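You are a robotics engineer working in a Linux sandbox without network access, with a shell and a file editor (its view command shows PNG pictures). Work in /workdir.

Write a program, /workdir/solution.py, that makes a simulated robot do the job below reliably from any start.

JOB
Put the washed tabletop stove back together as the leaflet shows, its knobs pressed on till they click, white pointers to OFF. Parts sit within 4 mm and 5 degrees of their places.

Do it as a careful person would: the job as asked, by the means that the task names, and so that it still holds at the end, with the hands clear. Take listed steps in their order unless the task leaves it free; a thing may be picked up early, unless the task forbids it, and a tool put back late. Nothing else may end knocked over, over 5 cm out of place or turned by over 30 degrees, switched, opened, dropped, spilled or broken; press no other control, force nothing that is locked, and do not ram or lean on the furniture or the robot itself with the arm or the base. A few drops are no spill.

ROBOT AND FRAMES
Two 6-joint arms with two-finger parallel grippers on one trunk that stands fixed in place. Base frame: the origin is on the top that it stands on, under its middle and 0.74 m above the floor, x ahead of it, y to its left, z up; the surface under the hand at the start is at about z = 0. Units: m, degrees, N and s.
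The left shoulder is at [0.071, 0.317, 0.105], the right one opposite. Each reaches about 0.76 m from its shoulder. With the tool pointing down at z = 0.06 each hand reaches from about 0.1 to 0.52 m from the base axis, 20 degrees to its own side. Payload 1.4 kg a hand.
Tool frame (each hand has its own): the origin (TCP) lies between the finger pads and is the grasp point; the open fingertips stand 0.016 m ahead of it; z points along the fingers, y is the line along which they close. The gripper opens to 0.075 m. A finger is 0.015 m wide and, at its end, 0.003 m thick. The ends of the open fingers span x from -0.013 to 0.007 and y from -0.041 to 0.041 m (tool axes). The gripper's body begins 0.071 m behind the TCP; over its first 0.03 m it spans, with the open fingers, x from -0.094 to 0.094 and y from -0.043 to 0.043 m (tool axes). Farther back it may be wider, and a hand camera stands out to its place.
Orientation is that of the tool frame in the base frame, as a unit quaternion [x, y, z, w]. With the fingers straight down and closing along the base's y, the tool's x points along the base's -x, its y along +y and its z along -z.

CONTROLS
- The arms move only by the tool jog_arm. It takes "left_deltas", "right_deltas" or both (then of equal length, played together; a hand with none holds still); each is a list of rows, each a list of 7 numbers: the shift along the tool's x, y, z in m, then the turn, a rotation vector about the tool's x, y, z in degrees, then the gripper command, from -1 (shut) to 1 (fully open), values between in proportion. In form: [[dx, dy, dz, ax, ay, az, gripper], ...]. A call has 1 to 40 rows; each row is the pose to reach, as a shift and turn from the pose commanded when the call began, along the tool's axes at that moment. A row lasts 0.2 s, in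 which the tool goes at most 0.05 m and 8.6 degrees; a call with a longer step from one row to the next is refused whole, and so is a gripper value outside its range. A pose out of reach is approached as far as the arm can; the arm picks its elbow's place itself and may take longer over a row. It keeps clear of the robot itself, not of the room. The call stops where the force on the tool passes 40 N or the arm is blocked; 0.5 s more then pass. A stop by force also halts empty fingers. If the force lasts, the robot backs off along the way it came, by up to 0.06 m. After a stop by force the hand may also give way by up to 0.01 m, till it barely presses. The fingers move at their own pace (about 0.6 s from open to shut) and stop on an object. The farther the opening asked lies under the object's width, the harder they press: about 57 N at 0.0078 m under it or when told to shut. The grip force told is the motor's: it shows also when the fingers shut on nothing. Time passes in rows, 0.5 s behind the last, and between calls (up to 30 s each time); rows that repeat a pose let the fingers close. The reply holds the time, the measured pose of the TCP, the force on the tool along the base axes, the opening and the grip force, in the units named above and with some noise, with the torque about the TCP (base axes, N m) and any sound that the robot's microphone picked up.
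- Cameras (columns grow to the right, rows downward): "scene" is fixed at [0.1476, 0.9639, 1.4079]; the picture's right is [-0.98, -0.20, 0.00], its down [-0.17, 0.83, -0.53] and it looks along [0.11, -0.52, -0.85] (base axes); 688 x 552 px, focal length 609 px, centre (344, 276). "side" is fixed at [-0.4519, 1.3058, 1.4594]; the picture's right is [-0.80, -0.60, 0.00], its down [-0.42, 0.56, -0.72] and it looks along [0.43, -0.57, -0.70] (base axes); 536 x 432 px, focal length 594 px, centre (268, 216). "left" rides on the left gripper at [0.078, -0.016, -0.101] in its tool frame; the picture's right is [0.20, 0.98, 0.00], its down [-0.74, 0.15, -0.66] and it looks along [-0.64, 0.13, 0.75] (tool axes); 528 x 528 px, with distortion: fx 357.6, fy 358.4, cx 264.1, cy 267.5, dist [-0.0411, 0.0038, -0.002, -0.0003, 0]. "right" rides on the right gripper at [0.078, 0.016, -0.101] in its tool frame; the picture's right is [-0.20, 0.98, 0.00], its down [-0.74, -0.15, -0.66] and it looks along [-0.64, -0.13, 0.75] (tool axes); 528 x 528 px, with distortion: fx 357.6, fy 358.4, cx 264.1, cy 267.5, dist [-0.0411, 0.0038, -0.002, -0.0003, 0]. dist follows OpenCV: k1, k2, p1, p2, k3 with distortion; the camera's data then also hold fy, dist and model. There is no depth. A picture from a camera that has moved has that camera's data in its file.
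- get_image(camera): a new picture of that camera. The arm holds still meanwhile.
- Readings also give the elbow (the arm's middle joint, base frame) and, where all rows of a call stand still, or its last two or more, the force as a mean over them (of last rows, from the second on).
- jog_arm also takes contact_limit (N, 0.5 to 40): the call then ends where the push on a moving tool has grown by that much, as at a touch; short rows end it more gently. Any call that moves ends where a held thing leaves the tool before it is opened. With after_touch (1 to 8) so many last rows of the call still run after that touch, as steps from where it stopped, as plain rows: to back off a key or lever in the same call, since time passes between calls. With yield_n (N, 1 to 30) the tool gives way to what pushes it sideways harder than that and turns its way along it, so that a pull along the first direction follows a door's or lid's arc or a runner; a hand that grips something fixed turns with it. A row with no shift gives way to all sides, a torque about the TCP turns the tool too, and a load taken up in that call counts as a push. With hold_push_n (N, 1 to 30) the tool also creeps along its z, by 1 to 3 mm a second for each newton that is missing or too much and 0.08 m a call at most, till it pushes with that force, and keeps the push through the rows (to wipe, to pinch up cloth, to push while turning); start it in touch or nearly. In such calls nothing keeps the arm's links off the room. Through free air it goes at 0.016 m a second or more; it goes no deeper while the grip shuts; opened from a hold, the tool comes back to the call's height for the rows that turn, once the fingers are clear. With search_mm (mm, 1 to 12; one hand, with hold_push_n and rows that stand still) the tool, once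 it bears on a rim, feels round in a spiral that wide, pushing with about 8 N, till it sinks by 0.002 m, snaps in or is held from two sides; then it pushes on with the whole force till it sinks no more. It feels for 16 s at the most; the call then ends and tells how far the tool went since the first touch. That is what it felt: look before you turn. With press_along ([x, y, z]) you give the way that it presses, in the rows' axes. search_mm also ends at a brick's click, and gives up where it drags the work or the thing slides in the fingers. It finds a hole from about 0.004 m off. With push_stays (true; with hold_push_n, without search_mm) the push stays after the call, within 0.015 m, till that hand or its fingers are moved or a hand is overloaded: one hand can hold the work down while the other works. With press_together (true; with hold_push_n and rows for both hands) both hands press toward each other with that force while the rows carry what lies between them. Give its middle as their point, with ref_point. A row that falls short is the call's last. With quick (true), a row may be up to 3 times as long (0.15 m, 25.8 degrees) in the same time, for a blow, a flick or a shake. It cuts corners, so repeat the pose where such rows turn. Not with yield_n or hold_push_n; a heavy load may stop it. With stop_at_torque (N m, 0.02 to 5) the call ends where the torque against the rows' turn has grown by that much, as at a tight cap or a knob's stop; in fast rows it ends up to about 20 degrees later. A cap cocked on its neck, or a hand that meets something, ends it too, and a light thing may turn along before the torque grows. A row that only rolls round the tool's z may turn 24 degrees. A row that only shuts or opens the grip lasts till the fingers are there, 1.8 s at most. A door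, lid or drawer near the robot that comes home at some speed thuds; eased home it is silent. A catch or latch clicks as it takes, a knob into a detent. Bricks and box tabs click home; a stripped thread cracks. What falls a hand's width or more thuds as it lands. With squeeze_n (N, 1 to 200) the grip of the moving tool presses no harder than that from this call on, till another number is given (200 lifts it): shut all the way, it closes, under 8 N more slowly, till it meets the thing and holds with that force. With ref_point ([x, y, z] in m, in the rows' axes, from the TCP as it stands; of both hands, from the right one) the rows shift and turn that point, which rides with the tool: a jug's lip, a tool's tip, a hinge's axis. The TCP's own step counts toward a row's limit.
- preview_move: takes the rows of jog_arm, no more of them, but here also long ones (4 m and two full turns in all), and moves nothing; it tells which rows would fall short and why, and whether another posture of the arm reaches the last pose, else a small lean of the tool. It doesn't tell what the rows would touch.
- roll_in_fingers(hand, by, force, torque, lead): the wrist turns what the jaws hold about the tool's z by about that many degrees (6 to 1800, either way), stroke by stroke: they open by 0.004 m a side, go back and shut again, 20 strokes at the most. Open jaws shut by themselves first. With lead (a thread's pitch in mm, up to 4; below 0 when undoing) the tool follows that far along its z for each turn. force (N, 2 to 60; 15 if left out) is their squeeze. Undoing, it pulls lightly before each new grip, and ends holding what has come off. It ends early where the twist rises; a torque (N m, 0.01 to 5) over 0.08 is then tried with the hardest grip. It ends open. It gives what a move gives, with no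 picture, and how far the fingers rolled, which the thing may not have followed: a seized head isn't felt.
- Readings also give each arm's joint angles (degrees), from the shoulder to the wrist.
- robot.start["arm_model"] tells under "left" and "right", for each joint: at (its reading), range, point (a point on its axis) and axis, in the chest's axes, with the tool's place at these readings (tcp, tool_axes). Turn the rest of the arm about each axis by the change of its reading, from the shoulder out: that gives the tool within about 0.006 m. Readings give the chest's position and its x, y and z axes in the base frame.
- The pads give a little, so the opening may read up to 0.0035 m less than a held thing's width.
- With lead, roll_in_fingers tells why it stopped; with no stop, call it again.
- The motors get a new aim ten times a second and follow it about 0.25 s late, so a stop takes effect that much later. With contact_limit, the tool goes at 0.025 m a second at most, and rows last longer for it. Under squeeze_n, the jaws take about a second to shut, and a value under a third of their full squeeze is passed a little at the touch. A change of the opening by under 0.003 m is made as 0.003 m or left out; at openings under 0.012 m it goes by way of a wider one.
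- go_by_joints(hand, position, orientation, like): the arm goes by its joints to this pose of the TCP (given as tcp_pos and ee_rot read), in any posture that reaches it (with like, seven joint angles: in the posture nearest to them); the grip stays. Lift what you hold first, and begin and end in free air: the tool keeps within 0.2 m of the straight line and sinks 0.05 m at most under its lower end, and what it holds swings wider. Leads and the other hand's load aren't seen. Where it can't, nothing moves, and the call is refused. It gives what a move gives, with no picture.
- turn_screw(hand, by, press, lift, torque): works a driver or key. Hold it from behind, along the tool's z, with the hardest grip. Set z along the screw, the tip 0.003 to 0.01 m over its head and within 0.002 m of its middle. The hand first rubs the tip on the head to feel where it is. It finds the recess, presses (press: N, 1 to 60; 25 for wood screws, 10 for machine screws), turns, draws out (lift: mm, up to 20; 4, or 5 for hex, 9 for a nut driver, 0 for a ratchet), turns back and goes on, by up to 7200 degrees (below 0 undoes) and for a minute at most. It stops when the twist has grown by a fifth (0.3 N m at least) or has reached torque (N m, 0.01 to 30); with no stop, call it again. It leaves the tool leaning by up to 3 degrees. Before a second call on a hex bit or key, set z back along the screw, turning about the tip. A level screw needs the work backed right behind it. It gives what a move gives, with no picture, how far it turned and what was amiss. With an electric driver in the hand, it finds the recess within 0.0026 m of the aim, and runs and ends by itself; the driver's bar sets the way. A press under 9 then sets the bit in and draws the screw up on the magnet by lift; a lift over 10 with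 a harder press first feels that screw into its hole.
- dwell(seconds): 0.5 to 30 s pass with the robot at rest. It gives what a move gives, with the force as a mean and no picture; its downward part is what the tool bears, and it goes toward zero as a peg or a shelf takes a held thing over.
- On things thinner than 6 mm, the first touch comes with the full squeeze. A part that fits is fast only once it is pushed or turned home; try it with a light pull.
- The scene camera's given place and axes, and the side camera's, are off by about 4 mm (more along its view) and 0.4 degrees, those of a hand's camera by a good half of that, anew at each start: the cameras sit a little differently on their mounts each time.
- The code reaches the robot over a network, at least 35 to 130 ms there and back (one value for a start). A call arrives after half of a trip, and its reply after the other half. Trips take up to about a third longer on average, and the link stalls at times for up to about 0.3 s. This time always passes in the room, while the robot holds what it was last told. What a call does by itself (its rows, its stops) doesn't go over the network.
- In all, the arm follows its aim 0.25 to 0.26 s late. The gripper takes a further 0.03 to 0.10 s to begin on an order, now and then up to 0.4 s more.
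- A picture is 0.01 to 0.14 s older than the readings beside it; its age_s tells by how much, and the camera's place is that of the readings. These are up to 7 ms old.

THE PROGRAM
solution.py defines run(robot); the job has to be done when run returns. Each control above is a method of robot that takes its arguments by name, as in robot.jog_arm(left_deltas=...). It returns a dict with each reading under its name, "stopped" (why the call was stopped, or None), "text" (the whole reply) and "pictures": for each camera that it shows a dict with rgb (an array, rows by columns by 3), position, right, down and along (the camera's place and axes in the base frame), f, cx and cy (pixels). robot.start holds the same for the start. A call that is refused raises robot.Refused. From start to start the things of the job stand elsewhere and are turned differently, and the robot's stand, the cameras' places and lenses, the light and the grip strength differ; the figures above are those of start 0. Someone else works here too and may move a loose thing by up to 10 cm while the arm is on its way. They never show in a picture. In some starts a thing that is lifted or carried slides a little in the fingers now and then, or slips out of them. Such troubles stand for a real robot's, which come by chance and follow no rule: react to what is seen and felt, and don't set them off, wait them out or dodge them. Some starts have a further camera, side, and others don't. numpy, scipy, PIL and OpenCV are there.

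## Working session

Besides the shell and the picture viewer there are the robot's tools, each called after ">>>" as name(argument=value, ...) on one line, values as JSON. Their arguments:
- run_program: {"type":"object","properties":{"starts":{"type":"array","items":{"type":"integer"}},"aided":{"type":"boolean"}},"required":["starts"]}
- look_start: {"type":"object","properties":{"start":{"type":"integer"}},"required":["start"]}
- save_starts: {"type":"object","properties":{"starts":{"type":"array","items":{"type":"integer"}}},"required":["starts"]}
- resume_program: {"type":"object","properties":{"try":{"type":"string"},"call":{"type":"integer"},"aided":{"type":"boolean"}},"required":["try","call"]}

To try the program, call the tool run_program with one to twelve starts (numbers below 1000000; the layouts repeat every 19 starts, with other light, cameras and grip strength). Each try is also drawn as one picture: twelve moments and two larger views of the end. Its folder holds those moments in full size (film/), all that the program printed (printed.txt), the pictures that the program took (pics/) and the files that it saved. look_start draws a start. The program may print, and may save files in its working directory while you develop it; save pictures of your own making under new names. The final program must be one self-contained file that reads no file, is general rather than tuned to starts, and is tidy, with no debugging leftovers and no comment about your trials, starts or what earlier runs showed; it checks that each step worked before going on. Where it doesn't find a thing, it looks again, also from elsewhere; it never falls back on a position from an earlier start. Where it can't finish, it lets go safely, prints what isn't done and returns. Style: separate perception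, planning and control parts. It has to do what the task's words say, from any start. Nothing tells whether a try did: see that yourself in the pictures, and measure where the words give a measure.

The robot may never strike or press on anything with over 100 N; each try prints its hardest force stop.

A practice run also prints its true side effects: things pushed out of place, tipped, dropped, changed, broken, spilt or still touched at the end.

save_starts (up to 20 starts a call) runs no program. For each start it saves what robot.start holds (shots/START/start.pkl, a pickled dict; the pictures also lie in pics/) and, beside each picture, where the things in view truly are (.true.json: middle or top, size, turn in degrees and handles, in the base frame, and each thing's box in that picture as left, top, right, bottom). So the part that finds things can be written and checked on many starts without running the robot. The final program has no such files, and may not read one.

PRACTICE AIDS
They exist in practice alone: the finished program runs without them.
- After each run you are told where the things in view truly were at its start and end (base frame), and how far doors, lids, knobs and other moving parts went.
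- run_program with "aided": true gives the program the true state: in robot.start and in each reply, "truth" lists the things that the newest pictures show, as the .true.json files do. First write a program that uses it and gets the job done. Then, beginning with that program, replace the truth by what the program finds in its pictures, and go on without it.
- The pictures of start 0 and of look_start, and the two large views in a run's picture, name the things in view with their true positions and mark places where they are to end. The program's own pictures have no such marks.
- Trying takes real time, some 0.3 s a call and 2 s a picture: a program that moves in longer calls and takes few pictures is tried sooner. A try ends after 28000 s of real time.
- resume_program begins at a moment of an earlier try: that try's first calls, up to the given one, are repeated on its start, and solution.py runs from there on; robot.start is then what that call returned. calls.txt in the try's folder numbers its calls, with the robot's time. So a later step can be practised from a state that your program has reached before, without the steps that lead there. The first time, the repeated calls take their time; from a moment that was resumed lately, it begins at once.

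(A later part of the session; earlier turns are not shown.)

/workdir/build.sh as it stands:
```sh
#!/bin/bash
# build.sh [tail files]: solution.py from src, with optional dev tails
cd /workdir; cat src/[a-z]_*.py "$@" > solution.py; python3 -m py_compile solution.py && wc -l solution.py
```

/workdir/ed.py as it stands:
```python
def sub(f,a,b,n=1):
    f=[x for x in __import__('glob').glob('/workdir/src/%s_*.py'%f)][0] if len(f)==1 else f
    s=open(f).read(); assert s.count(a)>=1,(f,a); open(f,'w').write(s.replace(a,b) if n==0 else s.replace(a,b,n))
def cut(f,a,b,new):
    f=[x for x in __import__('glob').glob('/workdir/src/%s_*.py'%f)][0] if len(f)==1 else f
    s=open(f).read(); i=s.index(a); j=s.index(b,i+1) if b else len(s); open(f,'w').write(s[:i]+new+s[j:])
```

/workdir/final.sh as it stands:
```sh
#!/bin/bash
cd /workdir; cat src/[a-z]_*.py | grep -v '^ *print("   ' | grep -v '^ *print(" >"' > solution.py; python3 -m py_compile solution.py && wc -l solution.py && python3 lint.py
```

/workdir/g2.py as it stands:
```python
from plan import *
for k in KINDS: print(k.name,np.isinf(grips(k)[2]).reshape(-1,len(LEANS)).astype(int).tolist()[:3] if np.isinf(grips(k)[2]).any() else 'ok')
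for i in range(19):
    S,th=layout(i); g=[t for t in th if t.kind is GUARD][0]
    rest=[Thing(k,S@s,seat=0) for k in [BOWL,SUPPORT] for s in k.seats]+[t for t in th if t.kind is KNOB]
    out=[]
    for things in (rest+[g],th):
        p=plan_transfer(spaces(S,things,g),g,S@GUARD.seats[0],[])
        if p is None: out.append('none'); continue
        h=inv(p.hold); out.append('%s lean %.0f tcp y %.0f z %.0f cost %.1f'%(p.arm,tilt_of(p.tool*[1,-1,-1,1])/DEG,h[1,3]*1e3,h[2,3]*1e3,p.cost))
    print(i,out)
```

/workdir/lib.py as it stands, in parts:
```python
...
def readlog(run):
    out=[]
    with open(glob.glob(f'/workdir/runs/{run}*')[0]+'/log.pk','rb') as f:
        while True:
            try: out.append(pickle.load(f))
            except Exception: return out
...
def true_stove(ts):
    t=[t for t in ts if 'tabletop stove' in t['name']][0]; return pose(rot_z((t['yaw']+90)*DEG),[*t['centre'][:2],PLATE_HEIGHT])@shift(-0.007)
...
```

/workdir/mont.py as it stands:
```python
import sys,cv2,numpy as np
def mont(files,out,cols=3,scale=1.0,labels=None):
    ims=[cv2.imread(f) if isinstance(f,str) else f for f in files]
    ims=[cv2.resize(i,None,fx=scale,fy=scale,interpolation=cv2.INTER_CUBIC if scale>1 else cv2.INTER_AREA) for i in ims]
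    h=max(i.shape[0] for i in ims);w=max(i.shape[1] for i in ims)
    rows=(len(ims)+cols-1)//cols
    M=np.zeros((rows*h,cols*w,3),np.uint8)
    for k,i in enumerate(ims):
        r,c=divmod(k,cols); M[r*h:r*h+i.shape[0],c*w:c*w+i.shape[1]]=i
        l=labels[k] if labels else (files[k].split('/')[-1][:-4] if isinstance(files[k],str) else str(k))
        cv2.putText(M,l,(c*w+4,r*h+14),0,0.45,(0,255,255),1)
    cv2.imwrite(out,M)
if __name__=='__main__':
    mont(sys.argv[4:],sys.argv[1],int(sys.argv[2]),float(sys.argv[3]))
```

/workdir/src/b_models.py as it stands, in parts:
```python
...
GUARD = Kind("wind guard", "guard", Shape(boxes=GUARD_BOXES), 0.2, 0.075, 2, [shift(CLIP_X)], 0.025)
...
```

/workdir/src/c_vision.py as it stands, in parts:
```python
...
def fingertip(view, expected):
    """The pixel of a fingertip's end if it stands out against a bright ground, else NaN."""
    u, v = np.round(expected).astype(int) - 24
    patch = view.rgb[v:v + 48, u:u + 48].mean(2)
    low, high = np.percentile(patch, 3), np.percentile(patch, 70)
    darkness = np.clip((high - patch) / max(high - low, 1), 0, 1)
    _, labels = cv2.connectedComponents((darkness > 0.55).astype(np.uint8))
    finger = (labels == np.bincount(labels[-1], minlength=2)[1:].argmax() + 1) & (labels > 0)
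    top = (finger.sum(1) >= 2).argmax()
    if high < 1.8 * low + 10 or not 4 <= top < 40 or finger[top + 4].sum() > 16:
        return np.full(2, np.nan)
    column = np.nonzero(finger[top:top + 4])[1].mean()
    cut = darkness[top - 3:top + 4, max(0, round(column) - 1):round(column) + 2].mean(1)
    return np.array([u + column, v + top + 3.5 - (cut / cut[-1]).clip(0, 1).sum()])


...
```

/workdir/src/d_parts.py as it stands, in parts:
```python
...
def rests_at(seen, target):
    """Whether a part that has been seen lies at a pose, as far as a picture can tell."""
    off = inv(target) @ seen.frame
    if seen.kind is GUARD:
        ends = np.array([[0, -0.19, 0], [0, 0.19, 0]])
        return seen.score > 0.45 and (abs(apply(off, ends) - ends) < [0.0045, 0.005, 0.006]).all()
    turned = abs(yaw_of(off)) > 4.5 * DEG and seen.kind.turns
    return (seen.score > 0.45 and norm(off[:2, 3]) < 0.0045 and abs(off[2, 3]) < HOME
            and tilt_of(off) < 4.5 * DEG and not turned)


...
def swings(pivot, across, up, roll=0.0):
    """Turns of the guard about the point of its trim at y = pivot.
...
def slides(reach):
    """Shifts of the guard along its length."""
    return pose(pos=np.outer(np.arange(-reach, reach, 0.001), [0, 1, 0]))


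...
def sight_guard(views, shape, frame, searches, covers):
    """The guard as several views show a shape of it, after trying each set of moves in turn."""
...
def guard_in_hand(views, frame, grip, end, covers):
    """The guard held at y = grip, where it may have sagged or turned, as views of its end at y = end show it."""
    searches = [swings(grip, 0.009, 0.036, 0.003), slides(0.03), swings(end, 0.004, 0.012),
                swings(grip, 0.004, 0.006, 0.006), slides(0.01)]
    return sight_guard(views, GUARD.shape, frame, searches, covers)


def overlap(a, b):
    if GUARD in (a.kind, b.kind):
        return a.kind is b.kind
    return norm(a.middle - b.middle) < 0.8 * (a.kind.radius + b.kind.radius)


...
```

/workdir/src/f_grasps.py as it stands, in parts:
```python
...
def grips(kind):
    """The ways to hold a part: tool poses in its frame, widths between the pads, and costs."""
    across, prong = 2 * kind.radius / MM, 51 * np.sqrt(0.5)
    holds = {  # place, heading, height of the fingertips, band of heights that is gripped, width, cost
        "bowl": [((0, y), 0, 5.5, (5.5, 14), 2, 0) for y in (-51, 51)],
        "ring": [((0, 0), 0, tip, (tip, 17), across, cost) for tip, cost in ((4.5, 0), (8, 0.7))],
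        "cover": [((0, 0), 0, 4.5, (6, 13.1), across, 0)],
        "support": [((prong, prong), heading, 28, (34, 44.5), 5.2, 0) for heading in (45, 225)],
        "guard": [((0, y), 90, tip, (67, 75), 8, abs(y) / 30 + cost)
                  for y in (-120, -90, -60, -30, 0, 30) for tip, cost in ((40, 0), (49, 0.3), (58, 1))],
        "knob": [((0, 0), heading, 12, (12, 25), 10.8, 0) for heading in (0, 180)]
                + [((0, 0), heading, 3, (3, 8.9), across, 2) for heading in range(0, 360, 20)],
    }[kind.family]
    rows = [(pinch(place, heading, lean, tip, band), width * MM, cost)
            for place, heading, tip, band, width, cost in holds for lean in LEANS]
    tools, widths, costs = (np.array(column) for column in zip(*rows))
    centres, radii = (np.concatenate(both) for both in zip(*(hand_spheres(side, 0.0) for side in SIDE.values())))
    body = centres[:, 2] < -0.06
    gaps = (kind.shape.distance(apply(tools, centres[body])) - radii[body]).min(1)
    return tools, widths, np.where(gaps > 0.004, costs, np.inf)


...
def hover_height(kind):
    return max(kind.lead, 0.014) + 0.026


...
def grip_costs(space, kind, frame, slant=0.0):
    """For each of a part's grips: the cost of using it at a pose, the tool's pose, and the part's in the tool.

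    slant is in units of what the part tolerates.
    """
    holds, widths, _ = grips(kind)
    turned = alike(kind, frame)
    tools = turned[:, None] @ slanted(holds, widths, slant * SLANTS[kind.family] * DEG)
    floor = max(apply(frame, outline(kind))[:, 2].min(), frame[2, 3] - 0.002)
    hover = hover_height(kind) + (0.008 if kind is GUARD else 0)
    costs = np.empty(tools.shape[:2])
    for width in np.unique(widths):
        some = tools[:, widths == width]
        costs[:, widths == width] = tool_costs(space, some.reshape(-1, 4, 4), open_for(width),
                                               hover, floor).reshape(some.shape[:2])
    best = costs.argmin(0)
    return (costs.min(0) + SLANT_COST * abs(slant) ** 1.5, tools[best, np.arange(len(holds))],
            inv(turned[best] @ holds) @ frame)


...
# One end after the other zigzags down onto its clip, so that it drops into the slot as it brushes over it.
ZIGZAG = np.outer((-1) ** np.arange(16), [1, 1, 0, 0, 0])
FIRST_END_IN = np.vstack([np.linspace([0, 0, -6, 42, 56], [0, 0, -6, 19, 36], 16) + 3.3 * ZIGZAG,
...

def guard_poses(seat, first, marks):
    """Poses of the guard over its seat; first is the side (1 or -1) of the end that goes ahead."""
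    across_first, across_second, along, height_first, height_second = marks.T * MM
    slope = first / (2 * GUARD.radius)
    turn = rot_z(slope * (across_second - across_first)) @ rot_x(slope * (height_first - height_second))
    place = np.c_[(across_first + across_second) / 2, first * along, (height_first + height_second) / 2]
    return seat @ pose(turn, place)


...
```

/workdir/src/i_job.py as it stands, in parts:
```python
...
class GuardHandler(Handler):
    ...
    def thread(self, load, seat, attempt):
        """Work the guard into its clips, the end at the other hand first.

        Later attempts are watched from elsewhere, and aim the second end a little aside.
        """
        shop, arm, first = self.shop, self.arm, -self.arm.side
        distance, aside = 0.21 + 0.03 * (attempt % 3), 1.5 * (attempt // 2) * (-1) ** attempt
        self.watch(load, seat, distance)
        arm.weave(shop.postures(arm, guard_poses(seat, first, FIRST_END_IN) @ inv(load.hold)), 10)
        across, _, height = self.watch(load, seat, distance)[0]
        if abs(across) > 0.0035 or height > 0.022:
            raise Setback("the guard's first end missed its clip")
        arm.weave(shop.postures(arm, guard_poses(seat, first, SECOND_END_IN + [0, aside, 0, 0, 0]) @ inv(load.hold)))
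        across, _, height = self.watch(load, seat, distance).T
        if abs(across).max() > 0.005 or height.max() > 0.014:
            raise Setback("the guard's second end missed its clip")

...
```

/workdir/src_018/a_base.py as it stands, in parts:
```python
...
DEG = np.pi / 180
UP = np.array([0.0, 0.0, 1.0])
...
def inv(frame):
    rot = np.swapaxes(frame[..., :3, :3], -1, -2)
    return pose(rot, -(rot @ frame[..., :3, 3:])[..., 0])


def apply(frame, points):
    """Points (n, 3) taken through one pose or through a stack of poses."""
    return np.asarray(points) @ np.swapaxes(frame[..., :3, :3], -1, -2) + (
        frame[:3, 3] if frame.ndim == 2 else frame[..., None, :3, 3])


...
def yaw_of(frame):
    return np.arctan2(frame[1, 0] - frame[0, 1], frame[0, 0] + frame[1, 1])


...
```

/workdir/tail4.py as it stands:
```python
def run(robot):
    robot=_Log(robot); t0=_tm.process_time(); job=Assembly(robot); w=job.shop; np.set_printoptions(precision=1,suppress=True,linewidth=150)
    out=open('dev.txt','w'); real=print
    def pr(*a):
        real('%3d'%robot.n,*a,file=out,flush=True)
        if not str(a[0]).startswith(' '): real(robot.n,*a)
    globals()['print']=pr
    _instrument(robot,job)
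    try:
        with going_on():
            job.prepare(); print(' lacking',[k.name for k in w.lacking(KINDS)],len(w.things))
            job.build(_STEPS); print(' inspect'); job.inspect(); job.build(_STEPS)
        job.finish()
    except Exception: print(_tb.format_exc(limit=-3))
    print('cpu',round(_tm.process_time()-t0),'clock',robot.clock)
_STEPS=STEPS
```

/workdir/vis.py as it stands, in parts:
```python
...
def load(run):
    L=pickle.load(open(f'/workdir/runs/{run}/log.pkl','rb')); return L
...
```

```bash
cd /workdir; export OMP_NUM_THREADS=1; cat > g8.py <<'E'
from lib import *
import glob,os
for run in sorted(os.path.basename(p) for p in glob.glob('runs/01[5-9]_*')):
    try: L=readlog(run)
    except Exception as e: print(run,e); continue
    ts=[e[2]['truth'] for e in L if e[0] not in('note','refused') and isinstance(e[2],dict) and e[2].get('truth')]
    if not ts: continue
    St=true_stove(ts[0]); gs=[g for t in ts for g in t if 'wind guard' in g['name']]
    g=gs[-1]; print(run,((apply(inv(St@GUARD.seats[0]),np.array(g['centre']))-UP*0.0375)*1e3).round(1),'yaw',round(g['yaw']-yaw_of(St)/DEG),'tilt',g['tilt'])
E
python3 g8.py; sed -n 186,259p src/b_models.py; grep -n "guard [0-9]\|Setback\|both" runs/019_start63/dev.txt runs/019_start74/dev.txt | cut -c1-190
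```

```text
015_start28 [ 0.4 -1.  -0.5] yaw 90 tilt 0
015_start57 [ 0.4  0.  -0.5] yaw 90 tilt 0
016_start58 [ -15.8 -292.1  -45.5] yaw -3 tilt 2
016_start60 [ -43.9 -292.7  -45.5] yaw -5 tilt 2
016_start61 [ 1.5  0.9 -0.5] yaw 90 tilt 2
016_start62 [ -40.1 -324.   -45.5] yaw -7 tilt 2
016_start63 [ -31.3 -280.1  -34.5] yaw -2 tilt 4
016_start67 [ 0.4  1.5 -0.5] yaw 90 tilt 0
016_start68 [-0.6 -1.  -0.5] yaw 90 tilt 2
016_start69 [ 1.4  1.1 -0.5] yaw 90 tilt 3
016_start70 [ -33.7 -278.1  -45.5] yaw 0 tilt 2
016_start71 [ -11.6 -288.4  -45.5] yaw 0 tilt 2
016_start72 [   4.7 -305.5  -45.5] yaw -1 tilt 2
016_start74 [ -24.2 -299.7  -45.5] yaw -2 tilt 2
017_start58 [ 1.5  0.4 -0.5] yaw 90 tilt 0
017_start60 [ -43.9 -292.7  -45.5] yaw -5 tilt 2
017_start62 [ 0.6 -0.1 -0.5] yaw 90 tilt 0
017_start63 [-0.5  1.  -0.5] yaw 90 tilt 2
017_start70 [ 44.1  73.3 -78.5] yaw 92 tilt 107
017_start71 [ -21.6 -289.2  -45.5] yaw 0 tilt 2
017_start72 [ 0.4  1.5 -0.5] yaw 90 tilt 1
017_start74 [ 0.4 -1.6 -0.5] yaw 90 tilt 0
018_start60 [ 1.7  0.8 -0.5] yaw 90 tilt 3
018_start63 [ -30.4 -281.1  -63.5] yaw -1 tilt 93
018_start65 [ 0.5 -0.  -0.5] yaw 90 tilt 1
018_start68 [-0.5  1.  -0.5] yaw 90 tilt 1
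018_start70 [ -33.7 -278.1  -45.5] yaw 0 tilt 2
018_start71 [ -99.6 -345.8  -66.5] yaw 32 tilt 95
018_start72 [ 0.4  1.5 -0.5] yaw 90 tilt 0
018_start74 [ -19.5 -285.9  -37.5] yaw -4 tilt 16
019_start60 [ 0.7  0.9 -0.5] yaw 90 tilt 1
019_start63 [ 1.4 -1.1 -0.5] yaw 90 tilt 3
019_start65 [ 52.5 -28.9 -68.5] yaw 91 tilt 88
019_start67 [-0.6  1.5 -0.5] yaw 90 tilt 0
019_start68 [ 0.5 -0.  -0.5] yaw 90 tilt 2
019_start70 [ 46.  -32.7 -69.5] yaw 91 tilt 54
019_start71 [ 0.4  1.5 -0.5] yaw 90 tilt 0
019_start74 [ 0.4 -1.6 -0.5] yaw 90 tilt 1
    return [(shape, stove @ place) for shape, place in FITTINGS]


@dataclasses.dataclass(eq=False)
class Kind:
    """A sort of part. Its frame has the origin in the middle of its underside, z up."""
    name: str
    family: str
    shape: Shape
    radius: float
    height: float
    turns: int      # it looks the same so many times in a full turn; 0 for round parts
    seats: list     # its places in the stove's frame
    lead: float     # how far above its seat it first meets what guides it
    guide: tuple = None     # the shape that it goes onto, and that shape's pose from the seat

    @property
    def is_wide(self):
        """Whether it goes round a burner, and is too large for the free parts of the plate."""
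        return self.family in ("bowl", "support")

    @property
    def face(self):
        """Points on the top of its first tube."""
        r_in, r_out, _, top = self.shape.tubes[0]
        radius = (r_in + r_out) / 2 if r_in else 0.75 * r_out
        return rot_z(np.arange(16) * np.pi / 8) @ [radius, 0, top]


def burner_seats(z, x=BURNER_X, sizes=BURNERS):
    return [shift(x, BURNERS[size] * BURNER_PITCH, z) for size in sizes]


BOWL = Kind("drip bowl", "bowl", Shape([(21.4, 50, 0, 3), (50, 52, 3, 14)]),
            0.052, 0.014, 0, burner_seats(0), 0.012)
RINGS = [Kind(size + " flame ring", "ring", Shape([(bore, radius, 0, 17)]),
              radius * MM, 0.017, 0, burner_seats(0.012, sizes=[size]), 0.010, (POSTS[size], shift(z=-0.012)))
         for size, bore, radius in (("large", 17.5, 28.6), ("small", 10, 19.15), ("medium", 13.45, 23.6))]
COVERS = [Kind(size + " flame cover", "cover", Shape([(0, radius, 6, 13.1), (0, spigot, 0, 6)]),
               radius * MM, 0.014, 0, burner_seats(0.023, sizes=[size]), 0.006, (ring.shape, shift(z=-0.011)))
          for ring, size, spigot, radius in zip(RINGS, BURNERS, (16, 8.3, 12), (30, 20.5, 25))]
SUPPORT = Kind("pot support", "support",
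               Shape([(53.5, 59.9, 0, 11.6)], [(yaw, *box) for yaw in (45, 135, 225, 315) for box in (
                   (55, 62, -2.6, 2.6, 11.6, 34.2), (34.5, 62, -2.6, 2.6, 34.2, 44.5))]),
               0.063, 0.045, 4, burner_seats(0), 0.014)
GUARD_BOXES = [(0, -1, 1, -200, 200, 0, 67), (0, -4, 4, -200, 200, 67, 75)]
GUARD = Kind("wind guard", "guard", Shape(boxes=GUARD_BOXES), 0.2, 0.075, 2, [shift(CLIP_X)], 0.025)
TRIM = Shape(boxes=GUARD_BOXES[1:])
POINTER = (0, 1.9, 13.8, -1.7, 1.7, 25, 25.5)
KNOB = Kind("knob", "knob", Shape([(0, 16.1, 0, 8.9)], [(0, -14.6, 14.6, -5.4, 5.4, 8.9, 25), POINTER]),
            0.016, 0.026, 1, burner_seats(0.003, STEM_X), 0.0095, (STEM, shift(z=-0.003)))
HOME = 0.003    # a part that stops higher than this over its seat has caught on something
STEPS = [[BOWL], RINGS, COVERS, [SUPPORT], [GUARD], [KNOB]]
KINDS = [kind for step in STEPS for kind in step]


@functools.lru_cache(None)
def outline(kind):
    return kind.shape.edges(np.array([1.0, 0, 0]), min(0.012, kind.radius / 2))[0]


@dataclasses.dataclass(eq=False)
class Thing:
    """A part that has been seen."""
    kind: Kind
    frame: np.ndarray
    score: float = 0.0
    range: float = 0.0      # from how far it was seen
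    seat: int = None        # which of its kind's seats it has been put on
    doubtful: bool = False  # it may no longer be where it was seen

    @property
    def middle(self):
        return apply(self.frame, UP * self.kind.height / 2)
runs/019_start63/dev.txt:2: 79    guard 0.54 [ 0.7  4.6 -0.2  0.   0.  -0.4]
runs/019_start63/dev.txt:4: 81  > wind guard 0 right final cost 4.5 lean 30
runs/019_start63/dev.txt:7: 93    both 0.66 [ 0.5 -0.8  0.2 -0.4  0.2  0.2] [   0.5  195.7   57.5   -1.6 -204.3   59. ]
runs/019_start63/dev.txt:8:116    both 0.76 [ 0.7  0.8  0.5  0.7 -0.5 -0. ] [  -0.5  203.    23.8   -0.6 -196.7   38.4]
runs/019_start63/dev.txt:9:116 Setback: the guard's first end missed its clip
runs/019_start63/dev.txt:10:124    both 0.72 [-1.8  0.8 -0.4 -0.3 -0.1  0.3] [  -3.9  203.3   44.4   -2.  -196.7   50.6]
runs/019_start63/dev.txt:11:147    both 0.57 [ 2.3 -1.  -0.7 -0.  -0.5 -0.8] [   2.9  199.3   18.2   -2.9 -200.2   38.4]
runs/019_start63/dev.txt:12:168    both 0.71 [-1.2 -0.8  0.2 -1.9  0.2  0.5] [  -0.4  201.3   -0.5    1.1 -198.6    8.6]
runs/019_start63/dev.txt:13:181    guard 0.73 [-2.7  0.8 -1.9  0.1  2.5  0.1]
runs/019_start63/dev.txt:15:190    guard 0.77 [-4.4  1.3 -1.8  0.   3.8  0.1]
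runs/019_start63/dev.txt:16:199    guard 0.61 [-6.5  1.5  1.1  0.5  3.6  0.5]
runs/019_start63/dev.txt:17:208    guard 0.74 [ 2.7 -0.4 -2.5 -0.3 -0.4 -0.3]
runs/019_start63/dev.txt:19:211  > wind guard 0 left final cost 4.3 lean 30
runs/019_start63/dev.txt:22:229    both 0.62 [ 1.1 -1.   2.1 -0.3 -1.5  0.2] [  -0.7 -200.5   50.8   -0.   199.5   49.1]
runs/019_start63/dev.txt:23:252    both 0.75 [-0.3  1.   0.2  0.6  0.3 -0.1] [   0.7 -200.7   12.7    1.4  198.5   38.2]
runs/019_start63/dev.txt:24:273    both 0.67 [-5.2 -1.4 -3.6 -0.6  4.8 -0.5] [  -4.9 -201.2   -2.1   -4.   198.8   -4.3]
runs/019_start63/dev.txt:25:286    guard 0.68 [-2.5 -1.  -1.5  0.   4.  -0. ]
runs/019_start74/dev.txt:2: 75    guard 0.51 [-3.4  1.1  0.3 -0.   0.   0.3]
runs/019_start74/dev.txt:4: 77  > wind guard 0 right final cost 2.2 lean 24
runs/019_start74/dev.txt:7: 89    both 0.67 [-1.3 -3.4  1.7  0.2  1.5 -0.2] [   2.9  196.2   61.6    0.7 -203.8   55. ]
runs/019_start74/dev.txt:8:112    both 0.59 [ 1.1 -1.1 -0.7 -0.7 -0.6 -0.1] [   0.3  199.2   13.9   -1.8 -199.8   41.7]
runs/019_start74/dev.txt:9:133    both 0.62 [-0.6  1.4 -0.9  0.2 -0.4  0.3] [  -0.2  201.5   -0.4    1.3 -198.5   -0.9]
runs/019_start74/dev.txt:10:146    guard 0.58 [-0.4 -3.4  4.4 -1.7 -0.4 -0.9]
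runs/019_start74/dev.txt:11:155    guard 0.57 [-5.6  1.2 -0.8  0.1  5.7  0.2]
runs/019_start74/dev.txt:12:155 Setback: the wind guard doesn't rest as it should
runs/019_start74/dev.txt:13:164    guard 0.57 [ 0.2 -4.   5.9 -2.1 -2.8 -1.3]
runs/019_start74/dev.txt:15:166  > wind guard 0 left final cost 1.7 lean 18
runs/019_start74/dev.txt:18:184    both 0.66 [ 2.1  2.8 -3.2  3.5 -1.4  0.6] [   4.4 -197.8   35.3    1.6  201.5   58. ]
runs/019_start74/dev.txt:19:207    both 0.72 [ 1.3  0.9 -1.1 -1.1 -1.1 -0.1] [   0.5 -198.8   17.3   -1.1  200.9   32.9]
runs/019_start74/dev.txt:20:228    both 0.54 [-0.7 -1.5 -3.  -0.4  0.1 -0.6] [  -0.1 -201.3   -1.2    1.5  198.7   -4.1]
runs/019_start74/dev.txt:21:241    guard 0.73 [ 0.3 -0.8 -1.8 -0.4  1.2 -0.1]
runs/019_start74/dev.txt:23:250    guard 0.65 [-1.6 -2.5  3.2 -1.3  0.1 -0.7]
runs/019_start74/dev.txt:24:259    guard 0.7 [-4.2 -0.7 -1.4 -0.   4.5  0. ]
```

```bash
cd /workdir; export OMP_NUM_THREADS=1; cat ed.py; cat > e1.py <<'E'
from ed import *
sub('f','''8, abs(y) / 30 + cost)
                  for y in (-120, -90, -60, -30, 0, 30) for tip, cost in ((40, 0), (49, 0.3), (58, 1))],''','''8, cost + aside)
                  for y, aside in ((-75, 6), (-60, 2.5), (-30, 1), (0, 0), (30, 1))
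                  for tip, cost in ((40, 0), (49, 0.3), (58, 1))],''')
sub('f','return max(kind.lead, 0.014) + 0.026','return np.clip(kind.lead, 0.014, 0.018) + 0.026')
sub('f','''    hover = hover_height(kind) + (0.008 if kind is GUARD else 0)
''','')
sub('f','''                                               hover, floor)''','''                                               hover_height(kind), floor)''')
cut('f','ZIGZAG = np.outer','def guard_poses','''ZIGZAG = np.outer((-1) ** np.arange(20), [1, 1, 0, 0, 0])
FIRST_END_IN = np.vstack([np.linspace([0, 0, -6, 40, 50], [0, 0, -6, 14, 35], 20) + 3.3 * ZIGZAG, [0, 0, -5, 8, 35]])
SECOND_END_IN = np.vstack([np.linspace([0, 0, 4, 12, 36], [0, 0, 5, 10, 14], 16) + 2.8 * ZIGZAG[:16],
                           [[0, 0, 3, 4, 7], [0, 0, 1, -3, -3]]])


''')
sub('d','''        ends = np.array([[0, -0.19, 0], [0, 0.19, 0]])
        return seen.score > 0.45 and (abs(apply(off, ends) - ends) < [0.0045, 0.005, 0.006]).all()''','''        ends = np.array([[0, y, GUARD.height / 2] for y in (-0.19, 0.19)])
        return seen.score > 0.45 and (abs(apply(off, ends) - ends) < [0.005, 0.006, 0.013]).all()''')
cut('d','    searches = [swings(grip, 0.009, 0.036','def overlap','''    for reach in (0.036, 0.12):
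        searches = [swings(grip, 0.009, reach, 0.003), slides(0.03), swings(end, 0.004, 0.012),
                    swings(grip, 0.004, 0.006, 0.006), slides(0.01)]
        seen = sight_guard(views, GUARD.shape, frame, searches, covers)
        if seen.score > 0.45:
            break
    return seen


''')
sub('c','(cut / cut[-1])','(cut / max(cut[-1], 0.1))')
sub('i',"FIRST_END_IN) @ inv(load.hold)), 10)","FIRST_END_IN) @ inv(load.hold)), 8)")
E
python3 e1.py; python3 g2.py 2>&1 | tail -19
```

```text
def sub(f,a,b,n=1):
    f=[x for x in __import__('glob').glob('/workdir/src/%s_*.py'%f)][0] if len(f)==1 else f
    s=open(f).read(); assert s.count(a)>=1,(f,a); open(f,'w').write(s.replace(a,b) if n==0 else s.replace(a,b,n))
def cut(f,a,b,new):
    f=[x for x in __import__('glob').glob('/workdir/src/%s_*.py'%f)][0] if len(f)==1 else f
    s=open(f).read(); i=s.index(a); j=s.index(b,i+1) if b else len(s); open(f,'w').write(s[:i]+new+s[j:])
0 ['right lean 30 tcp y 61 z 57 cost 6.0', 'right lean 30 tcp y 61 z 57 cost 6.0']
1 ['right lean 24 tcp y 3 z 57 cost 2.3', 'right lean 24 tcp y 3 z 57 cost 2.3']
2 ['right lean 24 tcp y 3 z 57 cost 2.8', 'right lean 24 tcp y 3 z 57 cost 2.8']
3 ['right lean 8 tcp y 9 z 57 cost 1.8', 'right lean 8 tcp y 9 z 57 cost 1.8']
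4 ['right lean 30 tcp y 31 z 57 cost 4.5', 'right lean 30 tcp y 31 z 57 cost 4.5']
5 ['right lean 16 tcp y 6 z 57 cost 1.9', 'right lean 16 tcp y 6 z 57 cost 1.9']
6 ['right lean 24 tcp y 33 z 57 cost 3.3', 'right lean 24 tcp y 33 z 57 cost 3.3']
7 ['right lean 30 tcp y 61 z 57 cost 6.1', 'right lean 30 tcp y 61 z 57 cost 6.1']
8 ['right lean 30 tcp y 61 z 57 cost 6.2', 'right lean 30 tcp y 61 z 57 cost 6.2']
9 ['right lean 24 tcp y 3 z 57 cost 2.2', 'right lean 24 tcp y 3 z 57 cost 2.2']
10 ['right lean 30 tcp y 31 z 57 cost 5.6', 'right lean 30 tcp y 31 z 57 cost 5.6']
11 ['right lean 30 tcp y 61 z 57 cost 6.5', 'right lean 30 tcp y 61 z 57 cost 6.5']
12 ['right lean 16 tcp y 6 z 57 cost 1.2', 'right lean 16 tcp y 6 z 57 cost 1.2']
13 ['left lean 24 tcp y 20 z 74 cost 6.8', 'left lean 24 tcp y 20 z 74 cost 6.8']
14 ['right lean 16 tcp y 6 z 57 cost 1.1', 'right lean 16 tcp y 6 z 57 cost 1.1']
15 ['right lean 24 tcp y 33 z 57 cost 3.7', 'right lean 24 tcp y 33 z 57 cost 3.7']
16 ['right lean 30 tcp y 31 z 57 cost 4.5', 'right lean 30 tcp y 31 z 57 cost 4.5']
17 ['right lean 24 tcp y 3 z 57 cost 2.2', 'right lean 24 tcp y 3 z 57 cost 2.2']
18 ['right lean 24 tcp y 3 z 57 cost 2.6', 'right lean 24 tcp y 3 z 57 cost 2.6']
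```

```bash
cd /workdir; ./build.sh dev.py tail4.py; ./final.sh >/dev/null; python3 lint.py; ./build.sh dev.py tail4.py; cat dev.py
```

```text
2604 solution.py
2604 solution.py


# ---------------------------------------------------------------- dev logging
import pickle as _pk, time as _tm, sys as _sys, traceback as _tb
class _Log:
    def __init__(s, r):
        s.r = r; s.start = r.start; s.Refused = r.Refused; s.f = open('log.pk', 'wb'); s.n = 0; s.truth = r.start.get('truth'); s.put('start', {}, r.start); s.clock = 0
    def put(s, name, kw, rep):
        d = dict(rep); d['pictures'] = {k: {**p, 'rgb': cv2.imencode('.png', p['rgb'])[1]} for k, p in rep.get('pictures', {}).items()}
        _pk.dump((name, kw, d), s.f); s.f.flush()
    def note(s, name, **kw): _pk.dump(('note', name, kw), s.f); s.f.flush()
    def __getattr__(s, name):
        def call(**kw):
            try: rep = getattr(s.r, name)(**kw)
            except s.r.Refused as e: print('REFUSED', name, str(e)[:200]); _pk.dump(('refused', kw, str(e)), s.f); raise
            s.n += 1; s.put(name, kw, rep); s.truth = rep.get('truth', s.truth); s.clock = rep.get('clock', s.clock)
            if rep.get('stopped'): print('  STOP', s.n, rep['stopped'])
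            return rep
        return call
def _instrument(robot,job):
    w=job.shop; g=globals(); pic=w.picture; trk=g['track']; reh=Arm.rehearse; run_=Arm.run
    def picture(arm,*a,**k):
        v=pic(arm,*a,**k); v.n=robot.n; robot.note('view',frame=v.frame,arm=arm.name,width=arm.width,mount=w.model(arm).mount,tool=w.tool(arm),stove=w.stove,n=robot.n,tag=_sys._getframe(1).f_code.co_name,things=[(t.kind.name,t.frame,t.seat) for t in w.things]); return v
    def track(view,kind,frame,*a,**k):
        r=trk(view,kind,frame,*a,**k); robot.note('track',n=view.n,kind=kind.name,prior=frame,frame=r.frame,score=r.score,tag=_sys._getframe(1).f_code.co_name); return r
    def run(s,rows,**k):
        r=run_(s,rows,**k); robot.note('run',n=robot.n,arm=s.name,last=np.array(rows)[-1],q=s.q,tag=_sys._getframe(1).f_code.co_name); return r
    def rehearse(s,path,gate,tol,*a):
        robot.note('rehearse',n=robot.n,arm=s.name,path=path,gate=gate,tol=tol); return reh(s,path,gate,tol,*a)
    w.picture=picture; g['track']=track; Arm.rehearse=rehearse; Arm.run=run
def show(f):
    return (to_vector(f) * ([1e3] * 3 + [1 / DEG] * 3)).round(1)
```

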